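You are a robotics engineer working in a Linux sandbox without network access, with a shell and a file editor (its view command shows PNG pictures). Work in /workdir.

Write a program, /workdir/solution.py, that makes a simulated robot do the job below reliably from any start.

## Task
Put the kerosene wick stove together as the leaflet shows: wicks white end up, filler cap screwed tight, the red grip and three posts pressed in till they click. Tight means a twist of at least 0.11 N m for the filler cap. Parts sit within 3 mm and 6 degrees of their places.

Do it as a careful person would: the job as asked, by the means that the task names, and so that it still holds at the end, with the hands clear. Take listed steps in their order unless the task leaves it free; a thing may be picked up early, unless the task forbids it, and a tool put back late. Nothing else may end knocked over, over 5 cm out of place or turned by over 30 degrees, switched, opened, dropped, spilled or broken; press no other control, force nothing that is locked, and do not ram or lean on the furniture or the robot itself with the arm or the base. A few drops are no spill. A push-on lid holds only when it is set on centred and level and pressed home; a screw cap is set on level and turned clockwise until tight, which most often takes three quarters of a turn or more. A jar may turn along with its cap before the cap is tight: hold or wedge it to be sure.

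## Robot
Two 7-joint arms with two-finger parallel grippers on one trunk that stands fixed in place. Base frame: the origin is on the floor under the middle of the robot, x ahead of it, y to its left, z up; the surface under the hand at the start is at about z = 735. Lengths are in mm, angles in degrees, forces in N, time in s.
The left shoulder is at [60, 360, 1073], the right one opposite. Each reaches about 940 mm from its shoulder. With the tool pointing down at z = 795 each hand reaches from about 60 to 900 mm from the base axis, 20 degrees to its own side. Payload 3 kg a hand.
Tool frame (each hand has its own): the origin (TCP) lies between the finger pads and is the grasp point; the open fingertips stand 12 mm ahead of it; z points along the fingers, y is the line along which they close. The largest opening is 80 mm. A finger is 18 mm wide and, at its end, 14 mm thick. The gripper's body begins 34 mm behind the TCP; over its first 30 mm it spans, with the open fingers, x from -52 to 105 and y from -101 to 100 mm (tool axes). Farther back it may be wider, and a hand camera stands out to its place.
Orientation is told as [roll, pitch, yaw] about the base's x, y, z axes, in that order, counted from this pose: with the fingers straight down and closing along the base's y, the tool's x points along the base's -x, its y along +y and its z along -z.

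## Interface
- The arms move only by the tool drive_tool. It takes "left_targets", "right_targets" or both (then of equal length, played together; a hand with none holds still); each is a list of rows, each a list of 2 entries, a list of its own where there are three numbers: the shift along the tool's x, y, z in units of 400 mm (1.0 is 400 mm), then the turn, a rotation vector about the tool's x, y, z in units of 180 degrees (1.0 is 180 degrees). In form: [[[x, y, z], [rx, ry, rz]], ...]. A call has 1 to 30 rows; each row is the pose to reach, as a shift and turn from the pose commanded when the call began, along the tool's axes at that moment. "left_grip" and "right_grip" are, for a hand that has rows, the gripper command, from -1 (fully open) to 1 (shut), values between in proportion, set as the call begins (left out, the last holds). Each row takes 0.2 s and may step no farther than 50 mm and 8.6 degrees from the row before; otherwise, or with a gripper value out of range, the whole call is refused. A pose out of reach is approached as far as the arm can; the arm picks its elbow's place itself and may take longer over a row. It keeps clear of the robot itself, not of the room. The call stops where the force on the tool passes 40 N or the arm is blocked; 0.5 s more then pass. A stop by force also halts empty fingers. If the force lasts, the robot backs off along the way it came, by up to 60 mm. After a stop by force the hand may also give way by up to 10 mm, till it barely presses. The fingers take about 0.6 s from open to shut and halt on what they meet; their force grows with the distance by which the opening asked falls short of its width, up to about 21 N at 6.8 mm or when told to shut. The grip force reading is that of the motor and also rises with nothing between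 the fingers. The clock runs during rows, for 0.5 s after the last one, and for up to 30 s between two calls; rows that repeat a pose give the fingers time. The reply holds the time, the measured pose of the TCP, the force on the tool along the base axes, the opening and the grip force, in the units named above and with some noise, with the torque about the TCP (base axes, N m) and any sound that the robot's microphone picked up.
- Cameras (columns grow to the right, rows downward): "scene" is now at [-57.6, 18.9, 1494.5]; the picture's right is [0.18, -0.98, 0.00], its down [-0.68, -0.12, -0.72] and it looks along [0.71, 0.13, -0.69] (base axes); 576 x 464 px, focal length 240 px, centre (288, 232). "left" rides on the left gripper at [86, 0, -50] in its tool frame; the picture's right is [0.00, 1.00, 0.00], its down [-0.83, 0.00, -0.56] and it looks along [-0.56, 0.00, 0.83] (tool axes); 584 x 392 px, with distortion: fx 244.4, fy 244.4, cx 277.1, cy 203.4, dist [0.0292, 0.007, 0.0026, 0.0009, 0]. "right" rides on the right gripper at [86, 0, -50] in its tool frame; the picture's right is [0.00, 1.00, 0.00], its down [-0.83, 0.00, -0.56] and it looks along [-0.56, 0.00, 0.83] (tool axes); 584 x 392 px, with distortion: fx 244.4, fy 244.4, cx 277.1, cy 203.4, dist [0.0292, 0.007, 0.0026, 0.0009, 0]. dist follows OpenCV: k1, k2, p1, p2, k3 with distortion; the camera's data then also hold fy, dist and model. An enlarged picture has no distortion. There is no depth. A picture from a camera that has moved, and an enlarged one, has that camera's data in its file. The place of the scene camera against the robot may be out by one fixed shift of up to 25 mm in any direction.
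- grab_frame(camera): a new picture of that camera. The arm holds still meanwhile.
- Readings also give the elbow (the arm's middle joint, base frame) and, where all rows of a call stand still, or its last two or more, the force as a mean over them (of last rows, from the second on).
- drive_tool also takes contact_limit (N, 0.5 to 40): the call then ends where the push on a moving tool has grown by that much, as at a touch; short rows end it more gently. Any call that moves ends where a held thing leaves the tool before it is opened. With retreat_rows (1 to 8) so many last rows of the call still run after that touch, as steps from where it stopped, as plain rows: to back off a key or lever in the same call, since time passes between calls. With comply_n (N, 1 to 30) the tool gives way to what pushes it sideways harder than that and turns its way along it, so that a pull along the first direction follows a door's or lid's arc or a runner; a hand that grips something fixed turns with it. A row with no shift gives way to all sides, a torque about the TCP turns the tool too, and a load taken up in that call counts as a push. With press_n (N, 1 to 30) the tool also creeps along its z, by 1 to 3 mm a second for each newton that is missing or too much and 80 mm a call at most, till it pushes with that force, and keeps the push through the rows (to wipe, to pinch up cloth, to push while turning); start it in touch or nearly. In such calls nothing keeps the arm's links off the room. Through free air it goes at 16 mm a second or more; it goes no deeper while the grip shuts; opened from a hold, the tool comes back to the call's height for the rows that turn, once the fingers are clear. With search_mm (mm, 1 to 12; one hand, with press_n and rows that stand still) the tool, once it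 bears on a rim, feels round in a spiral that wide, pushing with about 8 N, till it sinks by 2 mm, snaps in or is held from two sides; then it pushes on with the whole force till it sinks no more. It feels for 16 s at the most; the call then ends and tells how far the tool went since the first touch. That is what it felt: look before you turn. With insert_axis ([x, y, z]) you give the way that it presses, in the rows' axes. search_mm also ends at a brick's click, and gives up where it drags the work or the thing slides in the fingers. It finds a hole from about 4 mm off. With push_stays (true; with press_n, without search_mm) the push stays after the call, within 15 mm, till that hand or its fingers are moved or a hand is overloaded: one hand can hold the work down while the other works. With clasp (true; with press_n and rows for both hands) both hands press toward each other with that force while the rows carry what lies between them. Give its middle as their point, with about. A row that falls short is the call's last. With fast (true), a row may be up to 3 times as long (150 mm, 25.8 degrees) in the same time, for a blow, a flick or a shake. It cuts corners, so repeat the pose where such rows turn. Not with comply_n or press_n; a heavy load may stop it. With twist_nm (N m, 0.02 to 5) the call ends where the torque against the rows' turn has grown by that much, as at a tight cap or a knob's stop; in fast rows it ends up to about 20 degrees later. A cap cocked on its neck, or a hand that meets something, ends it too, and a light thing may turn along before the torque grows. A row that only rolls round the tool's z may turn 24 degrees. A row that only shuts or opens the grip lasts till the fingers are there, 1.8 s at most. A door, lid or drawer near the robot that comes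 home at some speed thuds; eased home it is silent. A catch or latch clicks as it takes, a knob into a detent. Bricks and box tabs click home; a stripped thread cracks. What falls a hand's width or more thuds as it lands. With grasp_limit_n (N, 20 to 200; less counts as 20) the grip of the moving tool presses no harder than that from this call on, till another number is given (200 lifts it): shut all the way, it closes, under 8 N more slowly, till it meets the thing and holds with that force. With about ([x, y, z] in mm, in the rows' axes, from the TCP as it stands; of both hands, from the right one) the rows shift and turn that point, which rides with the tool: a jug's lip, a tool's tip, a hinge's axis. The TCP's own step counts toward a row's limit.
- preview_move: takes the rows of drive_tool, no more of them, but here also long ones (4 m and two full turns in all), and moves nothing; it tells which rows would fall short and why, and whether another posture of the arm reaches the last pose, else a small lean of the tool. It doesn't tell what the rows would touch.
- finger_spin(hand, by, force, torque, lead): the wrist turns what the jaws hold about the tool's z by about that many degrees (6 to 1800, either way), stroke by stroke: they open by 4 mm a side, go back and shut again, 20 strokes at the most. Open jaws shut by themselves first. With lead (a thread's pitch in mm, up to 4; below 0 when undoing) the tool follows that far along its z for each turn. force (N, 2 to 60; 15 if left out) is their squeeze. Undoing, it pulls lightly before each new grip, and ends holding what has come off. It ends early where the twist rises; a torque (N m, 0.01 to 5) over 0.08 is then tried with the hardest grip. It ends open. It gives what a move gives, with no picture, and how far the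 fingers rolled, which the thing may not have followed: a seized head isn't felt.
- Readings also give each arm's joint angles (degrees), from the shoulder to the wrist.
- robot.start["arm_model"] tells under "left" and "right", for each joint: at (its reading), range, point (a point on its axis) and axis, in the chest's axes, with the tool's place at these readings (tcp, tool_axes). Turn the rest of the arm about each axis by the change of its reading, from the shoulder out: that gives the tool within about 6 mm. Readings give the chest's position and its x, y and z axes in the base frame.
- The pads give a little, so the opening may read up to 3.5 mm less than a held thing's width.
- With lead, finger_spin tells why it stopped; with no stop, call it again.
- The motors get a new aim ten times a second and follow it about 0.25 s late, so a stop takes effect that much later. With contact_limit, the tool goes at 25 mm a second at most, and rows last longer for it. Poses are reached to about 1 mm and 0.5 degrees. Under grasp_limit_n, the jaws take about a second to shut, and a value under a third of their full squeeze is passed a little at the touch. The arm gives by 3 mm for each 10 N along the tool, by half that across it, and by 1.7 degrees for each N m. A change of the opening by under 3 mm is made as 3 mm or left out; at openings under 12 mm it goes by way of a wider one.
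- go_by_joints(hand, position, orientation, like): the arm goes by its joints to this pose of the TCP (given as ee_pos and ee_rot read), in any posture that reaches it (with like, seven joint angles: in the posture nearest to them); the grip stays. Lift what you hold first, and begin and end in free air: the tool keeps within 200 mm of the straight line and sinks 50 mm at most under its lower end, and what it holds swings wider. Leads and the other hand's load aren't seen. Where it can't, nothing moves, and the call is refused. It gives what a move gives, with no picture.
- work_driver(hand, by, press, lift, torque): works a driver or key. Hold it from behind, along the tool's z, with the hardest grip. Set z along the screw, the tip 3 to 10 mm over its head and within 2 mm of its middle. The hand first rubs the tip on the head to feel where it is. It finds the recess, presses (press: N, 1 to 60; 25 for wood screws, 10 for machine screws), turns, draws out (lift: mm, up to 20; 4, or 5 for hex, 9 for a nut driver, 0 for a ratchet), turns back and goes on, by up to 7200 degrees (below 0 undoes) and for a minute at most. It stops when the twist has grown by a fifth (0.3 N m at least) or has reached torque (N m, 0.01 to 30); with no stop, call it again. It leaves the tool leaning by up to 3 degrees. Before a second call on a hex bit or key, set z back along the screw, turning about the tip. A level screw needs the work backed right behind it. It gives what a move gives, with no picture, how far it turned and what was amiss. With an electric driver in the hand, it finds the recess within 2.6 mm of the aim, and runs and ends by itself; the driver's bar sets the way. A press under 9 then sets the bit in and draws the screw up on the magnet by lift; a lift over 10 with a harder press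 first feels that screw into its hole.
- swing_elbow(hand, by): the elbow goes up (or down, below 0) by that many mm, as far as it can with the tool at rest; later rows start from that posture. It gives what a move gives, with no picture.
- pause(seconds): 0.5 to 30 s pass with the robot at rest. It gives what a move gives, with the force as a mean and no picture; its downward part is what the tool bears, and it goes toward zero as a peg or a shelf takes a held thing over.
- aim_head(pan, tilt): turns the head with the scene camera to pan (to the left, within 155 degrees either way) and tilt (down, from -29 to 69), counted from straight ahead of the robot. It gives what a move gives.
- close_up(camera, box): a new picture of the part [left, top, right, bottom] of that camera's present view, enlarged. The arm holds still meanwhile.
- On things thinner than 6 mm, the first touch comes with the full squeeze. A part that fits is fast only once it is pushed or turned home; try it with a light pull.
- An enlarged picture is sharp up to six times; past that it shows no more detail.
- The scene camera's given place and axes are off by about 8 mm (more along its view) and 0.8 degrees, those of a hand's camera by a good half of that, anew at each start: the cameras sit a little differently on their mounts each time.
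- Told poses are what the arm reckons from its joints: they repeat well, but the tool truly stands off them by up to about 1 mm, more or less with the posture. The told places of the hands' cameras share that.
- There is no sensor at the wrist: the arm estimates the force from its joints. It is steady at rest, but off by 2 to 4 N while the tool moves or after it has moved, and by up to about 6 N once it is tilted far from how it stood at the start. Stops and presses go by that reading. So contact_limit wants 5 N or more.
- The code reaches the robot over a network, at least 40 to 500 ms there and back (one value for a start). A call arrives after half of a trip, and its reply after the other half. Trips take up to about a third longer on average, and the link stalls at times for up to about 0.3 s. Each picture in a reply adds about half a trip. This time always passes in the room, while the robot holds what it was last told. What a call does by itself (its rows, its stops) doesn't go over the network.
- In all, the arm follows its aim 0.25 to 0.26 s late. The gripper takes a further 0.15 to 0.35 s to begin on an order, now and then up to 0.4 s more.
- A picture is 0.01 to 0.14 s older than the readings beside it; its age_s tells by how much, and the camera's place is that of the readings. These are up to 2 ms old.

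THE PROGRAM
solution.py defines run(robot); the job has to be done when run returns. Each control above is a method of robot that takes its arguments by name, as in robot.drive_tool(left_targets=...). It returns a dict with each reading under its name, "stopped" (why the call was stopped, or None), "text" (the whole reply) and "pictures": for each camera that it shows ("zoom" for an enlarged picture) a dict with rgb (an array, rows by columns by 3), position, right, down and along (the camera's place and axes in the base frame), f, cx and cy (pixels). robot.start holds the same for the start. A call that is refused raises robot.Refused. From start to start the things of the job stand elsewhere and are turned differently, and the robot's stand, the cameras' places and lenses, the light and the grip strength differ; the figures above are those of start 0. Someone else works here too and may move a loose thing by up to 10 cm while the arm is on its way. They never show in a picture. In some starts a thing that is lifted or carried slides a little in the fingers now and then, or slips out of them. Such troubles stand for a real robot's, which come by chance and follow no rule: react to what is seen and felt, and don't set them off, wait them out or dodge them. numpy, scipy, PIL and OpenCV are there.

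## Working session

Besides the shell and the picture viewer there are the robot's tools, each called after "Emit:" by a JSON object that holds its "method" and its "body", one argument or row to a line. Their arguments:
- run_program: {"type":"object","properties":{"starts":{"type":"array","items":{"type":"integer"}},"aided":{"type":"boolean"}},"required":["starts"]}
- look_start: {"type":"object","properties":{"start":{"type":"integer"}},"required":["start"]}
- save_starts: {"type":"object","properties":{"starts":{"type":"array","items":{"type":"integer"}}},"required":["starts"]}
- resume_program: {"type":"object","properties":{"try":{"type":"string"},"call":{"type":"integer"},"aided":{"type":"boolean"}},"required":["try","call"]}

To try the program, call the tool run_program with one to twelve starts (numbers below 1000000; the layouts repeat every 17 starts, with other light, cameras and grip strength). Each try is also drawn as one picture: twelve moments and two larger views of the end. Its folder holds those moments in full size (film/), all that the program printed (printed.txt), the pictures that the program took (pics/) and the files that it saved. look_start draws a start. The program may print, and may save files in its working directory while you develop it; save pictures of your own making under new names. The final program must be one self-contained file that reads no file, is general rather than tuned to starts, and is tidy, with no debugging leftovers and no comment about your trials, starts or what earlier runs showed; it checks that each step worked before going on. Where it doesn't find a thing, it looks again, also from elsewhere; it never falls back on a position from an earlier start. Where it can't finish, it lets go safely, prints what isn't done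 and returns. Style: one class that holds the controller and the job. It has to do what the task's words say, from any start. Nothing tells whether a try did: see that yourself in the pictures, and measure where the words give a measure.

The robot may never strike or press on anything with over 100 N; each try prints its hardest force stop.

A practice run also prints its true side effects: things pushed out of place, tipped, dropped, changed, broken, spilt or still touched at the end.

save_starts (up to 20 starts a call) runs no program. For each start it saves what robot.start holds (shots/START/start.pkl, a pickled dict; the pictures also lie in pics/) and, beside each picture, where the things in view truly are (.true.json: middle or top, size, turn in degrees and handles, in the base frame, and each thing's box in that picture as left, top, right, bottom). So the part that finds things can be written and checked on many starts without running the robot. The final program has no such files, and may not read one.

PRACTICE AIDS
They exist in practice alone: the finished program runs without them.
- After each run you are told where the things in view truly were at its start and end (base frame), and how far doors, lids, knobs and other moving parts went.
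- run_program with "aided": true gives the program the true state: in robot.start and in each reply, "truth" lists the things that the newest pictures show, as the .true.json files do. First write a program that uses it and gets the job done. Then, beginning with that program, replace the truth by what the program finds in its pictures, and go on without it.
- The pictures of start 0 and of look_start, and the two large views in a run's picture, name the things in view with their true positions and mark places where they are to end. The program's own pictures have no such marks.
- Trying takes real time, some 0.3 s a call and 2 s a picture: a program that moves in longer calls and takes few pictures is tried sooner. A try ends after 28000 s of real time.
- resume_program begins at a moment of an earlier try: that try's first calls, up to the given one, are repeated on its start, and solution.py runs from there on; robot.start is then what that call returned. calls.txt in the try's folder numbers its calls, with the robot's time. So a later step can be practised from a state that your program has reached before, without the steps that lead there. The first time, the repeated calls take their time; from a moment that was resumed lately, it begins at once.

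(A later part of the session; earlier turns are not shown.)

```bash
cd /workdir && grep -v "restore" runs/021_start46/log.txt | cut -c1-300 | sed -n 8,95p
```

```text
  175  126   recognise #87 views3 near[549.7 -35.8 762. ] lost['wick', 'wide sleeve']
  196  130   recognise #97 views3 near[ 826.9 -270.7  762. ] lost['wide sleeve']
  196  132  survey [array([ 2.8, -1.6, 12.2, -4.2,  3.1,  3.6]), array([-0.7, -5.4, -0.7,  0.7,  2.4, -3.5])]
  196  133  choose_goal [706.9 142.  747. ] rel[-40. -48.  -0.]
  204  133    checked #99 left  cost2.3 grasp[ 0.   0.  15.2] t0 pick- put[722 190 811|t0@67 r27 s598] 
  211  133     refit #103 tank [809.0 190.3 747.0|t0@-112] d[ 0.2 -0.2  0. ] a0.1 ev0.68/0.59
  214  134     lower gap 0.1 err[ 0.4 -0.2] F[ 1.9 -1.   1.3]
  223  134     lose tank [707.2 141.4 747.0|t0@-112]
  223  134     !! refit RuntimeError("the tank isn't where it was expected")
  236  135   recognise #118 views3 near[707.2 141.4 762. ] lost['tank']
  236  159   checked #119 left red grip cost21.3 grasp[ 8.   0.  17.6] t60 pick[552 104 755|t30@-8 r69 s420] put[607 289 765|t60@10 r-110 s410] ASIDE
  265  159     refit #121 red grip [571.1 102.1 746.9|t90@172] d[1.5 0.3 0.1] a0.3 ev0.50/0.76
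  269  159     lower gap -0.5 err[ 0.5 -0.5] F[ 1.8 -0.9  3.9]
  276  159     call #125 drive_tool  [581.9 202.  832.2] F[2.7 0.6 3.3] op22.7 left hand out of reach, approached as far as the arm can: row 18 (row 18: joint 6 at its end (1 is at the shoulder); short by 4.0 mm and 3.0 degrees)
  276  159     !! travel RuntimeError('the left arm fell short')
  276  167    preview 10 left hand would fall short: row 1, 2, 3, 4, 5, 6, 7, 8, 9, 10 (row 1: joint 6 at its end (1 is at the shoulder); short by 17.0 mm and 15.0 degrees; no clear posture reaches the last pose from here; it does with the tool turned by [7.0, 0.0, 13.0] degrees about
  276  167    preview 10 left hand would fall short: row 1, 2, 3, 4, 5, 6, 7, 8, 9, 10 (row 1: joint 6 at its end (1 is at the shoulder); short by 17.0 mm and 15.0 degrees; no clear posture reaches the last pose from here; it does with the tool turned by [7.0, 0.0, 13.0] degrees about
  276  176   checked #128 left red grip cost20.9 grasp[ 7.5  0.  17.1] t60 pick- put[602 -220 764|t60@-0 r-77 s645] ASIDE
  298  176    refit_held #131 red grip d[-0.3 -0.  -0.3] a0.3 rot[-0.  -0.3 -0. ] ev0.71/0.22 op22.7
  300  176    lower gap 0.3 err[-0.4 -0.7] F[ 3.1 -3.3  2.5]
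  303  176    refit #135 red grip [609.2 -220.2 747.0|t0@-169] d[-0.8 -0.2 -0. ] a0.1 ev0.63/0.42
  303  177   checked #136 left red grip cost6.9 grasp[ 0.   0.  17.6] t15 pick[609 -220 765|t15@-29 r64 s675] put[764 93 819|t15@-40 r24 s622] 
  313  177     refit #140 red grip [609.6 -220.6 746.9|t0@139] d[ 0.4 -0.4 -0.1] a0.3 ev0.67/0.78
  316  177     lower gap 0.3 err[ 0.5 -0.3] F[ 2.1 -1.   0.6]
  324  177    refit_held #145 red grip d[-0.8 -0.3 -0.6] a1.1 rot[ 0.1 -1.1 -0. ] ev0.69/0.42 op23.0
  324  177    refit #145 tank [706.8 157.7 747.0|t0@-93] d[ 0.2 -0.5  0. ] a0.0 ev0.68/0.50
  328  177     call #147 drive_tool  [765.4  92.6 819.9] F[ 0.9 -1.5  2.8] op23.0 stopped in row 8 (left hand): touch
  328  177    lower gap 3.3 err[ 0.4 -0. ] F[ 0.9 -1.5  2.8]
  330  178    refit #150 red grip [764.8 92.1 801.0|t0@-156] d[ 0.2 -0.6  0. ] a0.2 ev0.66/0.78
  330  178    checked #151 left  cost0.2 grasp[-1.1  0.  35.3] t5 pick- put[764 93 836|t5@-22 r43 s648] 
  333  178     refit #153 tank [706.7 158.1 747.0|t0@-94] d[-0.1  0.4  0. ] a0.0 ev0.66/0.58
  336  178     lower gap -0.0 err[0.3 0.1] F[-2.  -0.5  2. ]
  339  178    call #156 drive_tool {'press_n': 24} [764.2  93.  833.5] F[-8.4  0.4 23.5] op0.0 heard: snap
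  345  178    accept red grip [ 43.5 -75.3  54. ] off[ 0.1 -1.   0. ]
  345  178    refit #162 tank [706.9 158.1 747.0|t0@-94] d[0.2 0.  0. ] a0.0 ev0.66/0.59
  345  179   checked #163 left filler cap cost7.0 grasp[-5.   0.  18.8] t25 pick[607 233 766|t25@-31 r24 s426] put[618 143 822|t25@-34 r30 s444] 
  349  179     refit #165 filler cap [611.5 230.8 746.9|t1@154] d[ 0.4 -0.1 -0.1] a0.6 ev0.43/0.73
  349  179     lose wick [682.0 -13.9 747.0|t0@138]
  349  179     !! approach RuntimeError('the wick has moved')
  363  180   recognise #175 views3 near[682.  -13.9 762. ] lost['wick']
  363  182   checked #176 left filler cap cost7.8 grasp[-5.   0.  18.8] t30 pick[607 234 766|t31@-36 r17 s422] put[618 144 822|t30@-44 r17 s440] 
  371  182     refit #178 filler cap [611.5 230.3 746.9|t1@152] d[-0.1 -0.4 -0.1] a0.7 ev0.49/0.71
  374  182     lower gap -0.1 err[0.  0.4] F[0.6 0.2 1.5]
  379  182    refit_held #183 filler cap d[-0.1 -0.  -0.6] a0.8 rot[ 0.1  0.8 -0. ] ev0.53/0.32 op27.7
  379  182    refit #183 tank [708.1 157.7 747.0|t0@-91] d[ 1.2 -0.4  0. ] a0.0 ev0.52/0.74
  382  182     call #184 drive_tool  [618.6 143.8 821.2] F[ 2.2 -2.6  1.6] op27.4 stopped in row 8 (left hand): touch
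  382  182    lower gap 1.6 err[-0.5 -0.1] F[ 2.2 -2.6  1.6]
  384  182    refit #187 filler cap [622.4 140.2 802.9|t2@135] d[-0.6  0.1 -0.1] a1.6 ev0.56/0.77
  384  183    checked #188 left  cost0.0 grasp[-0.  0. 22.] t0 pick- put[623 140 825|t0@89 r-85 s518] 
  390  183     refit #190 tank [706.6 158.4 747.0|t0@-90] d[-1.5  0.7  0. ] a0.0 ev0.70/0.54
  393  183     lower gap 0.2 err[0.2 0.4] F[0.6 1.2 1.8]
  446  183    call #192 finger_spin {'by': 720} [621.  141.  822.4] F[-0.5  0.1  1.8] op43.6 fingers rolled: 720.0 | strokes: 6
  484  183    call #194 finger_spin {'by': 360} [621.  140.8 821.7] F[-0.7 -2.9 -0.5] op43.2 fingers rolled: 318.0 | strokes: 5 | stopped: the twist at the wrist rose to the torque asked for
  487  183    accept filler cap [-87.   0.  56.] off[ 0.9 -0.9 -0.1]
  487  183    refit #197 tank [705.8 158.3 747.0|t0@-95] d[-0.8 -0.1  0. ] a0.1 ev0.71/0.75
  487  194   checked #198 left wick cost17.4 grasp[-10.5   0.   35. ] t50 pick[537 -36 751|t40@1 r-84 s485] put[718 203 832|t50@-95 r-50 s594] 
  502  194     refit #200 wick [572.4 -34.9 740.7|t90@-179] d[0.7 0.6 0. ] a0.3 ev0.53/0.76
  506  194     lower gap -1.0 err[0.1 0.1] F[ 0.  -1.2  3.5]
  515  194    refit_held #205 wick d[-0.6 -0.4  0.2] a0.9 rot[ 0.1 -0.9 -0.2] ev0.38/0.50 op10.8
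  515  194    refit #205 tank [705.1 156.0 747.0|t0@-95] d[-0.7 -2.2  0. ] a0.6 ev0.45/0.78
  518  194     call #207 drive_tool  [718.3 199.4 849.6] F[1.5 0.4 0.7] op10.8 stopped in row 4 (left hand): touch
  520  194     call #208 drive_tool  [718.4 199.8 832.7] F[ 1.9 -0.1  3.3] op10.8 stopped in row 6 (left hand): touch
  520  194    lower gap 2.4 err[0.3 0.3] F[ 1.9 -0.1  3.3]
  523  194    refit #211 wick [717.1 190.0 797.2|t1@-75] d[ 0.3 -0.3  0.2] a0.5 ev0.30/0.43
  523  194   accept wick [18.  31.2 50. ] off[ 0.2 -0.1  0.2]
  523  204   checked #212 left wick cost17.7 grasp[-10.5   0.   35. ] t50 pick[536 26 751|t40@-1 r-92 s445] put[675 192 832|t50@-55 r-6 s470] 
  539  204     refit #214 wick [571.4 26.2 740.7|t90@179] d[0.1 0.5 0. ] a0.2 ev0.51/0.76
  542  204     lower gap -0.5 err[0.1 0.5] F[ 2.3 -0.6  2.1]
  552  205    refit_held #219 wick d[-0.6 -0.6  0.1] a1.0 rot[ 0.2 -1.  -0.2] ev0.59/0.50 op10.8
  552  205    refit #219 tank [706.3 156.1 747.0|t0@-94] d[1.2 0.1 0. ] a0.3 ev0.47/0.70
  555  205    lower gap 2.6 err[-0.   0.1] F[ 2.4 -3.1  6.3]
  558  205    refit #223 wick [682.0 183.8 797.2|t1@-79] d[-0.5  0.4  0.2] a0.5 ev0.31/0.43
  558  205   accept wick [-18.   31.2  50. ] off[-0.4  0.7  0.2]
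  562  206     call #224 drive_tool  [590.7 297.3 933.7] F[ 2.2 -2.9  0.2] op23.8 left hand out of reach, approached as far as the arm can: row 7 (row 7: joint 6, 7 at its end (1 is at the shoulder); short by 8.0 mm and 2.0 degrees)
  562  206     !! travel RuntimeError('the left arm fell short')
  564  207     call #225 drive_tool  [585.8 302.8 936.3] F[ 3.8 -0.5  1. ] op23.8 left hand out of reach, approached as far as the arm can: row 2 (row 2: joint 6, 7 at its end (1 is at the shoulder); short by 16.0 mm and 3.0 degrees)
  564  207     !! travel RuntimeError('the left arm fell short')
  566  208     call #226 drive_tool  [581.1 306.4 937.8] F[ 1.9 -3.4 -0.5] op23.8 left hand out of reach, approached as far as the arm can: row 2 (row 2: joint 6, 7 at its end (1 is at the shoulder); short by 16.0 mm and 3.0 degrees)
  566  208     !! travel RuntimeError('the left arm fell short')
  569  210     call #227 drive_tool  [576.3 310.8 939.2] F[ 2.  -0.3  0. ] op23.8 left hand out of reach, approached as far as the arm can: row 2 (row 2: joint 6, 7 at its end (1 is at the shoulder); short by 20.0 mm and 4.0 degrees)
  569  210     !! travel RuntimeError('the left arm fell short')
  571  212     call #228 drive_tool  [572.7 315.3 940.7] F[ 2.7 -2.4  1.9] op23.8 left hand out of reach, approached as far as the arm can: row 2 (row 2: joint 6, 7 at its end (1 is at the shoulder); short by 19.0 mm and 3.0 degrees)
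  571  212     !! travel RuntimeError('the left arm fell short')
  574  213     call #229 drive_tool  [568.2 318.6 942.5] F[ 4.2 -2.4  0.8] op23.8 left hand out of reach, approached as far as the arm can: row 2 (row 2: joint 6, 7 at its end (1 is at the shoulder); short by 19.0 mm and 3.0 degrees)
  574  213     !! travel RuntimeError('the left arm fell short')
  576  214     call #230 drive_tool  [563.7 322.9 943.9] F[ 1.1 -1.9 -0.4] op23.8 left hand out of reach, approached as far as the arm can: row 2 (row 2: joint 6, 7 at its end (1 is at the shoulder); short by 18.0 mm and 3.0 degrees)
  576  214     !! travel RuntimeError('the left arm fell short')
  579  216     call #231 drive_tool  [559.4 326.5 944.8] F[ 3.1 -1.7 -0.8] op23.8 left hand out of reach, approached as far as the arm can: row 2 (row 2: joint 6, 7 at its end (1 is at the shoulder); short by 18.0 mm and 3.0 degrees)
```

```bash
cd /workdir && for s in 34 18 25 36 40; do echo == $s; grep "!!\|lose\|preview\|ASIDE\|search_mm\|END\|out of reach" runs/021_start$s/log.txt | cut -c1-250; done; cat dev/kin.py
```

```text
== 34
  139   62    checked #66 left wick cost1.8 grasp[ 0.  0. 24.] t5 pick[691 -16 771|t5@-18 r58 s638] put[670 320 771|t5@10 r59 s517] ASIDE
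  162   72    checked #78 left red grip cost6.2 grasp[ 0.   0.  17.6] t0 pick[661 28 765|t0@69 r42 s607] put[740 335 765|t0@0 r47 s601] ASIDE
  570  104   checked #222 right post cost0.5 grasp[  0.    0.  108.8] t0 pick[726 -220 856|t0@102 r76 s593] put[720 -110 856|t0@140 r74 s618] ASIDE
  594  117   checked #234 right post cost1.5 grasp[  0.    0.  108.8] t0 pick[726 -265 856|t0@78 r-65 s585] put[695 -130 856|t0@0 r-65 s587] ASIDE
  929  132     !! approach RuntimeError('there is no room for the hand at the tank')
  960  134    call #407 drive_tool {'press_n': 8, 'search_mm': 4} [824.4  56.3 905.4] F[-0.4  1.3  1.8] op13.3 the left tool went since the first touch: [0.6, 1.1, -13.9] | stopped in row 8 (left hand): it sank and bears again, or is held from two si
  963  134     lose post [823.5 53.9 797.0|t0@-48]
  963  134     !! refit RuntimeError("the post isn't where it was expected")
  999  137      lose post [827.0 56.8 796.8|t2@158]
  999  137      !! refit RuntimeError("the post isn't where it was expected")
 1129  156  END [] real 1612 mem 336
== 18
  136   73    checked #67 left red grip cost6.6 grasp[ 0.   0.  17.6] t0 pick[688 67 763|t1@-121 r-51 s613] put[665 365 765|t0@-100 r-55 s527] ASIDE
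  158   77    checked #79 left filler cap cost2.6 grasp[ 0.   0.  15.8] t0 pick[677 180 763|t0@166 r27 s564] put[720 385 763|t0@-20 r23 s582] ASIDE
  466  150   checked #214 right post cost0.8 grasp[  0.    0.  108.8] t0 pick[727 -171 856|t0@87 r36 s605] put[645 35 856|t0@110 r31 s618] ASIDE
  518  208   checked #227 right post cost0.7 grasp[  0.    0.  108.8] t0 pick[727 -216 856|t0@107 r-70 s594] put[660 -270 856|t0@-20 r-74 s519] ASIDE
  602  246   checked #240 left post cost0.3 grasp[  0.    0.  108.8] t0 pick[646 35 856|t0@156 r10 s583] put[700 395 856|t0@-30 r12 s553] ASIDE
  624  276   checked #252 left drum cost11.1 grasp[  0.   63.7 100. ] t30 pick[829 -13 847|t30@11 r86 s696] put[853 300 847|t30@30 r84 s636] ASIDE
  695  288   checked #268 right wick cost5.1 grasp[ 0.  0. 35.] t5 pick[765 -187 782|t5@-13 r-73 s629] put[645 35 782|t5@30 r-49 s607] ASIDE
  904  298    call #361 drive_tool {'press_n': 8, 'search_mm': 4} [700.3  51.8 905.6] F[-3.5  2.   8.5] op13.3 the left tool went since the first touch: [0.0, 0.4, -1.7]
  956  301     lose post [823.1 124.2 797.0|t0@-175]
  956  301     !! refit RuntimeError("the post isn't where it was expected")
 1099  313  END [] real 1830 mem 336
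== 25
  145   62    checked #68 left filler cap cost2.2 grasp[ 0.   0.  15.8] t0 pick[727 180 763|t0@-121 r29 s612] put[720 360 763|t0@-20 r25 s581] ASIDE
  166   74    checked #81 left red grip cost10.2 grasp[ 0.   0.  17.6] t0 pick[699 130 765|t0@124 r-41 s600] put[715 420 765|t0@-80 r-40 s579] ASIDE
  535  107   checked #220 right wick cost7.8 grasp[ 0.  0. 32.] t5 pick[729 -276 779|t5@29 r-22 s578] put[690 35 779|t5@50 r-27 s646] ASIDE
  672  118    call #273 drive_tool {'press_n': 8, 'search_mm': 4} [780.5  66.9 878.5] F[1.4 4.4 7.2] op3.4 the right tool went since the first touch: [-1.6, 3.3, -0.6]
  697  121     lose tank [788.2 113.2 747.0|t0@145]
  697  121     !! refit RuntimeError("the tank isn't where it was expected")
  826  141     !! approach RuntimeError('there is no room for the hand at the tank')
  864  142    call #352 drive_tool {'press_n': 8, 'search_mm': 4} [748.6 193.9 903.7] F[-1.8 -0.1  8.5] op13.3 the left tool went since the first touch: [-0.2, -0.1, -1.3]
  905  144     lose post [776.9 -171.0 826.6|t0@-54]
  905  144     !! travel RuntimeError('the post slipped out of the fingers')
 1014  150    call #424 drive_tool {'press_n': 8, 'search_mm': 4} [871.9 114.2 917.8] F[-0.7  0.2  2.2] op13.0 the left tool went since the first touch: [0.7, 4.5, -17.4] | stopped in row 8 (left hand): it sank and bears again, or is held from two si
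 1017  150     lose post [872.3 110.3 797.3|t0@-150]
 1017  150     !! refit RuntimeError("the post isn't where it was expected")
 1091  169    call #449 drive_tool {'press_n': 8, 'search_mm': 4} [872.8 111.1 915.5] F[-1.1  1.9  8.4] op13.0 the left tool went since the first touch: [0.5, 0.0, -1.1]
 1097  169     lose post [872.9 110.7 797.3|t0@-150]
 1097  169     !! refit RuntimeError("the post isn't where it was expected")
 1217  193  END [] real 1846 mem 1320
== 36
  166  105    checked #86 left filler cap cost2.5 grasp[ 0.   0.  15.8] t0 pick[628 138 763|t0@123 r29 s532] put[615 210 763|t0@-30 r30 s498] ASIDE
  212  115   checked #108 left red grip cost20.9 grasp[ 8.   0.  17.6] t60 pick[543 210 755|t30@-24 r37 s374] put[608 356 765|t60@30 r-92 s405] ASIDE
  223  115     lose wick [632.0 -163.5 747.0|t0@65]
  223  115     !! approach RuntimeError('the wick has moved')
  260  128   checked #123 left red grip cost20.9 grasp[ 8.   0.  17.6] t60 pick[543 209 755|t30@-25 r36 s374] put[608 356 765|t60@30 r-92 s405] ASIDE
  490  142    call #195 drive_tool {'press_n': 8, 'search_mm': 4} [670.9 121.3 831.7] F[-1.7 -1.1 -1.2] op10.8 the left tool went since the first touch: [0.8, 5.1, -19.2] | stopped in row 8 (left hand): it sank and bears again, or is held from two si
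  823  167    call #359 drive_tool {'press_n': 8, 'search_mm': 4} [644.3 147.4 932.4] F[-0.8  1.9  9.2] op13.1 the right tool went since the first touch: [0.5, 0.0, -2.5]
  823  167    !! put RuntimeError("the post doesn't go down")
  823  168   checked #360 right post cost2.0 grasp[ -0.4   0.1 119.4] t20 pick- put[685 -90 866|t20@40 r-26 s532] ASIDE
  929  173     !! approach RuntimeError('there is no room for the hand at the tank')
  964  174    call #426 drive_tool {'press_n': 8, 'search_mm': 4} [776.9  87.1 933.5] F[-1.9 -1.6  7.8] op13.1 the left tool went since the first touch: [0.9, 0.0, -2.6]
  964  174    !! put RuntimeError("the post doesn't go down")
  964  178   checked #427 left post cost0.9 grasp[ -0.1   0.3 121.7] t10 pick- put[650 260 869|t10@-121 r-69 s525] ASIDE
 1055  181  END [] real 1643 mem 336
== 40
  255  102    call #121 drive_tool {'press_n': 8, 'search_mm': 4} [731.4  29.8 826.8] F[-1.4 -1.7  0. ] op22.5 the right tool went since the first touch: [0.6, 1.8, -8.7] | stopped in row 8 (right hand): it sank and bears again, or is held from two s
  284  103    call #137 drive_tool {'press_n': 8, 'search_mm': 4} [736.3  30.7 815.6] F[-0.8  0.9  2.2] op23.4 the left tool went since the first touch: [-0.2, -0.4, -8.0] | stopped in row 8 (left hand): it sank and bears again, or is held from two s
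  484  119    call #200 drive_tool {'press_n': 8, 'search_mm': 4} [707.9  69.  829.5] F[-7.1 -1.6  7.1] op10.8 the right tool went since the first touch: [-0.4, 4.9, -1.7]
  489  119     lose wick [708.5 74.1 797.0|t0@170]
  489  119     !! refit RuntimeError("the wick isn't where it was expected")
  525  122     lose tank [689.6 104.8 747.0|t0@170]
  525  122     !! refit RuntimeError("the tank isn't where it was expected")
  566  137    lose wick [647.8 -169.2 747.0|t0@-170]
  695  155     call #302 drive_tool  [664.9 137.6 906. ] F[-0.6 -2.   1.1] op10.8 right hand out of reach, approached as far as the arm can: row 22 (row 22: joint 3, 7 at its end (1 is at the shoulder); short by 28.0 mm and 1.0 degrees)
  695  155     !! travel RuntimeError('the right arm fell short')
  908  165    call #404 drive_tool {'press_n': 8, 'search_mm': 4} [773.7 106.1 922.3] F[0.5 3.5 8.3] op13.3 the left tool went since the first touch: [0.6, 0.3, -1.8]
  908  165    !! put RuntimeError("the post doesn't go down")
  908  167   checked #405 left post cost0.4 grasp[  0.2   0.3 108.4] t9 pick- put[650 290 855|t9@1 r52 s475] ASIDE
  956  168    call #427 drive_tool {'press_n': 8, 'search_mm': 4} [650.5 186.  921.4] F[0.2 3.5 6.1] op13.3 the left tool went since the first touch: [0.1, -0.5, -2.0]
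  956  168    !! put RuntimeError("the post doesn't go down")
  956  170   checked #428 left post cost0.0 grasp[  0.2  -0.4 108.1] t0 pick- put[650 295 855|t0@2 r51 s505] ASIDE
 1008  171    call #448 drive_tool {'press_n': 8, 'search_mm': 4} [773.1 106.9 921.8] F[-0.6  1.2  6.6] op13.3 the left tool went since the first touch: [0.5, 0.0, -1.8]
 1008  171    !! put RuntimeError("the post doesn't go down")
 1008  174   checked #449 left post cost0.3 grasp[  0.2   0.1 109.1] t5 pick- put[650 290 856|t5@-160 r71 s523] ASIDE
 1066  177    call #471 drive_tool {'press_n': 8, 'search_mm': 4} [772.4 107.7 933. ] F[-0.2  1.8  9. ] op13.1 the left tool went since the first touch: [0.6, 0.1, -2.0]
 1066  177    !! put RuntimeError("the post doesn't go down")
 1066  178   checked #472 left post cost0.7 grasp[ -0.    0.4 119.8] t15 pick- put[650 290 867|t15@1 r52 s456] ASIDE
 1155  183    call #519 drive_tool {'press_n': 8, 'search_mm': 4} [769.6 114.  910.6] F[-0.6  0.2  2.7] op13.3 the left tool went since the first touch: [-4.8, -2.1, -17.3] | stopped in row 8 (left hand): it sank and bears again, or is held from two 
 1158  183     lose post [773.7 116.7 797.0|t0@-102]
 1158  183     !! refit RuntimeError("the post isn't where it was expected")
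 1246  188  END [] real 1994 mem 1074
import numpy as np,pickle
from scipy.spatial.transform import Rotation as Rot
def fk(m,q):
    R=np.eye(3); t=np.zeros(3); pts=[];axs=[]
    for a0,p,ax,a in zip(m['at'],m['point'],m['axis'],q):
        p=np.array(p); ax=np.array(ax)/np.linalg.norm(ax)
        pts.append(R@p+t); axs.append(R@ax)
        Q=Rot.from_rotvec(ax*np.radians(a-a0)).as_matrix()
        t=R@(p-Q@p)+t; R=R@Q
    return R@np.array(m['tcp'])+t+[0,0,1073],R@np.array(m['tool_axes']).T,np.array(pts)+[0,0,1073],np.array(axs)
if __name__=='__main__':
    np.set_printoptions(precision=3,suppress=True)
    m=pickle.load(open('shots/0/start.pkl','rb'))['arm_model']
    for h in m:
        print(h,m[h]['range']); 
        for x in fk(m[h],np.zeros(7)): print(x)
```

```bash
cd /workdir && grep -v "restore" runs/021_start40/log.txt | cut -c1-220 | awk '$1>=190 && $1<=570'
```

```text
  191   93    checked #97 left  cost2.3 grasp[ 0.   0.  15.2] t0 pick- put[723 140 811|t0@1 r64 s613] 
  196   93     refit #99 tank [809.8 139.8 747.0|t0@-176] d[ 0.1 -0.4  0. ] a0.0 ev0.61/0.52
  199   93     lower gap -0.1 err[0.2 0.4] F[0.8 0.5 1.6]
  209   93    refit #105 tank [690.6 103.6 747.0|t0@-176] d[ 0.   1.7 -0. ] a0.9 ev0.53/0.53
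  221  101   checked #107 right red grip cost19.6 grasp[-5.   0.  23.6] t45 pick[553 167 752|t45@-6 r72 s592] put[731 27 825|t45@24 r-52 s589] 
  230  101     refit #110 red grip [576.3 164.4 746.6|t88@173] d[-0.   0.4 -0. ] a2.0 ev0.70/0.78
  234  101     lower gap -0.6 err[-0.   0.2] F[-1.  -0.4 -0.7]
  246  102    refit_held #117 red grip d[0.5 0.3 0.2] a0.7 rot[-0.1  0.7  0.1] ev0.61/0.60 op22.4
  246  102    refit #117 tank [689.1 104.0 747.0|t0@171] d[-1.4  0.4 -0. ] a1.0 ev0.51/0.48
  249  102     call #119 drive_tool  [731.4  28.6 835.2] F[-0.2 -0.7  0.3] op22.4 stopped in row 6 (right hand): touch
  250  102     call #120 drive_tool  [731.1  28.1 835.7] F[-0.5 -0.3  1.2] op22.4 stopped in row 3 (right hand): touch
  250  102    lower gap 12.1 err[0.  0.2] F[-0.5 -0.3  1.2]
  255  102    call #121 drive_tool {'press_n': 8, 'search_mm': 4} [731.4  29.8 826.8] F[-1.4 -1.7  0. ] op22.5 the right tool went since the first touch: [0.6, 1.8, -8.7] | stopped in row 8 (right hand): it sank and bear
  258  102    refit #124 red grip [737.4 32.8 801.2|t2@-152] d[2.2 2.7 0.1] a1.6 ev0.70/0.78
  265  103   checked #127 left red grip cost4.0 grasp[ 0.   0.  14.6] t5 pick[737 33 816|t6@-19 r39 s646] put[735 30 816|t5@-29 r41 s648] 
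  271  103     refit #129 red grip [737.7 31.3 801.1|t1@-129] d[ 0.4 -1.5 -0. ] a1.0 ev0.64/0.76
  274  103     lower gap -0.3 err[0.1 0.7] F[-0.4  2.3  1.4]
  277  103    refit_held #134 red grip d[-0.5  0.  -0.5] a1.1 rot[ 0.  -1.1 -0. ] ev0.68/0.38 op23.4
  277  103    refit #134 tank [690.5 104.9 747.0|t0@172] d[1.4 0.9 0. ] a0.2 ev0.49/0.59
  280  103     call #135 drive_tool  [736.3  31.6 824.7] F[1.1 1.3 0.1] op23.4 stopped in row 7 (left hand): touch
  281  103     call #136 drive_tool  [736.2  31.5 824.5] F[1.8 1.6 0.2] op23.4 stopped in row 3 (left hand): touch
  281  103    lower gap 11.3 err[0.6 0.5] F[1.8 1.6 0.2]
  284  103    call #137 drive_tool {'press_n': 8, 'search_mm': 4} [736.3  30.7 815.6] F[-0.8  0.9  2.2] op23.4 the left tool went since the first touch: [-0.2, -0.4, -8.0] | stopped in row 8 (left hand): it sank and bear
  287  103    refit #140 red grip [736.6 31.0 801.0|t0@-42] d[ 0.6  0.2 -0. ] a0.4 ev0.60/0.78
  287  104    checked #141 left  cost0.1 grasp[-1.1  0.  35.3] t5 pick- put[735 31 836|t5@-28 r43 s646] 
  288  104     refit #143 tank [690.2 105.7 747.0|t0@176] d[-0.3  0.8  0. ] a0.2 ev0.65/0.59
  292  104     lower gap 0.0 err[ 0.4 -0.6] F[1.2 0.6 1.1]
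  295  104    call #146 drive_tool {'press_n': 24} [735.5  31.8 833.7] F[-8.2  5.2 24.1] op0.0 heard: snap
  301  104    accept red grip [ 43.5 -75.3  54. ] off[ 0.6 -0.7 -0. ]
  301  104    refit #152 tank [690.7 105.8 747.0|t0@-180] d[0.4 0.1 0. ] a0.1 ev0.64/0.60
  301  105   checked #153 left filler cap cost4.5 grasp[ 0.   0.  18.8] t25 pick[628 218 766|t25@-60 r-8 s465] put[604 103 822|t25@-40 r28 s448] 
  304  105     refit #155 filler cap [628.4 217.5 746.9|t0@30] d[ 0.3 -0.1 -0.1] a0.3 ev0.54/0.77
  308  105     lower gap -0.2 err[ 0.1 -0.1] F[-1.1  1.6  0.7]
  312  105    refit_held #160 filler cap d[-1.1  0.1 -0.3] a1.8 rot[-0.  -1.8  0. ] ev0.63/0.43 op27.9
  312  105    refit #160 tank [691.2 105.2 747.0|t0@-168] d[ 0.5 -0.5  0. ] a0.0 ev0.59/0.60
  316  105     call #162 drive_tool  [603.8 101.7 820.9] F[-0.8  0.7  1.9] op27.7 stopped in row 8 (left hand): touch
  316  105    lower gap 1.6 err[-0.3 -0.7] F[-0.8  0.7  1.9]
  319  105    refit #165 filler cap [604.1 101.8 802.9|t0@166] d[-0.2 -0.7 -0.1] a0.5 ev0.54/0.77
  319  106    checked #166 left  cost0.0 grasp[-0.  0. 22.] t0 pick- put[604 102 825|t0@12 r82 s516] 
  323  106     refit #168 tank [690.6 105.2 747.0|t0@-163] d[-0.6 -0.1  0. ] a0.0 ev0.58/0.57
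  326  106     lower gap -0.2 err[0.4 0.6] F[-0.9  0.1  0.5]
  368  106    call #170 finger_spin {'by': 720} [603.  102.1 821.8] F[0.2 1.5 0.1] op43.9 fingers rolled: 720.0 | strokes: 5
  405  106    call #172 finger_spin {'by': 360} [602.3 101.8 819.9] F[ 0.1 -0.2  0. ] op43.9 fingers rolled: 313.0 | strokes: 4 | stopped: the twist at the wrist rose to the torque asked for
  407  106    accept filler cap [-87.   0.  56.] off[ 0.4 -0.6 -0.1]
  407  106    refit #175 tank [690.2 105.4 747.0|t0@173] d[-0.4  0.3  0. ] a0.2 ev0.66/0.81
  407  107   checked #176 left wick cost8.6 grasp[-8.  0. 35.] t40 pick[578 -103 769|t4@-180 r86 s626] put[646 104 832|t40@3 r79 s468] 
  414  107     refit #178 wick [559.5 -104.2 738.0|t45@0] d[-0.1 -1.  -0. ] a0.4 ev0.45/0.79
  418  108     lower gap -0.9 err[0.3 0.6] F[0.4 0.9 0.8]
  423  108    refit_held #183 wick d[ 0.1 -0.3  0.3] a0.2 rot[ 0.1 -0.  -0.1] ev0.62/0.38 op10.8
  423  108    refit #183 tank [690.3 105.1 747.0|t0@180] d[ 0.1 -0.4  0. ] a0.1 ev0.52/0.80
  427  108     call #184 drive_tool  [647.2 102.8 832.4] F[-1.2  1.   3.4] op10.8 stopped in row 9 (left hand): touch
  427  108    lower gap 2.1 err[ 0.1 -0.7] F[-1.2  1.   3.4]
  430  108    refit #187 wick [654.6 103.4 797.0|t1@-7] d[ 0.7 -0.4  0. ] a1.1 ev0.46/0.59
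  430  108   accept wick [-36.   0.  50.] off[ 0.2 -0.3  0. ]
  445  118   checked #189 right wick cost17.6 grasp[-10.5   0.   28. ] t45 pick[666 -313 758|t28@-51 r51 s495] put[709 64 825|t45@90 r21 s632] 
  450  119     refit #191 wick [678.0 -334.9 739.3|t72@114] d[ 0.8 -1.4 -0. ] a0.4 ev0.61/0.64
  454  119     lower gap 0.3 err[0.2 0.2] F[-0.5 -0.5 -1. ]
  463  119    refit_held #197 wick d[0.7 0.2 0.6] a0.9 rot[-0.1  0.9  0.1] ev0.45/0.52 op10.7
  463  119    refit #197 tank [689.6 104.8 747.0|t0@170] d[-0.7 -0.3 -0. ] a0.5 ev0.42/0.74
  466  119     call #198 drive_tool  [708.4  64.3 831. ] F[ 0.3 -1.7  1.6] op10.8 stopped in row 9 (right hand): touch
  467  119     call #199 drive_tool  [708.4  64.3 831. ] F[0.9 1.1 0.8] op10.7 stopped in row 2 (right hand): touch
  467  119    lower gap 6.6 err[-0.1  1.2] F[0.9 1.1 0.8]
  484  119    call #200 drive_tool {'press_n': 8, 'search_mm': 4} [707.9  69.  829.5] F[-7.1 -1.6  7.1] op10.8 the right tool went since the first touch: [-0.4, 4.9, -1.7]
  489  119     lose wick [708.5 74.1 797.0|t0@170]
  489  119     !! refit RuntimeError("the wick isn't where it was expected")
  505  120   recognise #215 views3 near[708.5  74.1 762. ] lost['wick']
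  512  121   checked #217 left wick cost1.6 grasp[ 0.  0. 35.] t0 pick[707 82 832|t4@-102 r76 s615] put[671 135 832|t0@-10 r75 s564] 
  517  122     refit #219 wick [707.2 78.6 796.6|t4@68] d[ 1. -1. -0.] a0.9 ev0.39/0.67
  521  122     lower gap -0.6 err[-0.2 -0.6] F[-0.1  1.   1.4]
  525  122    refit_held #225 wick d[ 0.2 -0.2 -0.3] a0.6 rot[ 0.1  0.5 -0. ] ev0.31/0.43 op11.1
  525  122     lose tank [689.6 104.8 747.0|t0@170]
  525  122     !! refit RuntimeError("the tank isn't where it was expected")
  540  122   recognise #235 views3 near[689.6 104.8 762. ] lost['tank']
  540  136   checked #236 left wick cost1.3 grasp[-0.4  0.1 34.1] t1 pick- put[725 112 831|t1@-44 r1 s621] 
  560  136    refit_held #238 wick d[-0.3  0.3  0.1] a0.4 rot[-0.1 -0.3 -0. ] ev0.46/0.43 op11.1
  560  136    refit #238 tank [689.1 110.5 747.0|t0@-104] d[-0.   0.1  0. ] a0.0 ev0.60/0.73
  564  137     call #239 drive_tool  [725.2 111.7 831.2] F[0.8 0.1 1.9] op11.1 stopped in row 9 (left hand): touch
  564  137    lower gap 1.6 err[ 0.4 -0.1] F[0.8 0.1 1.9]
  566  137    lose wick [647.8 -169.2 747.0|t0@-170]
  566  137    refit #242 wick [725.9 111.1 797.0|t1@-52] d[ 1.  -0.4 -0. ] a0.6 ev0.52/0.60
```

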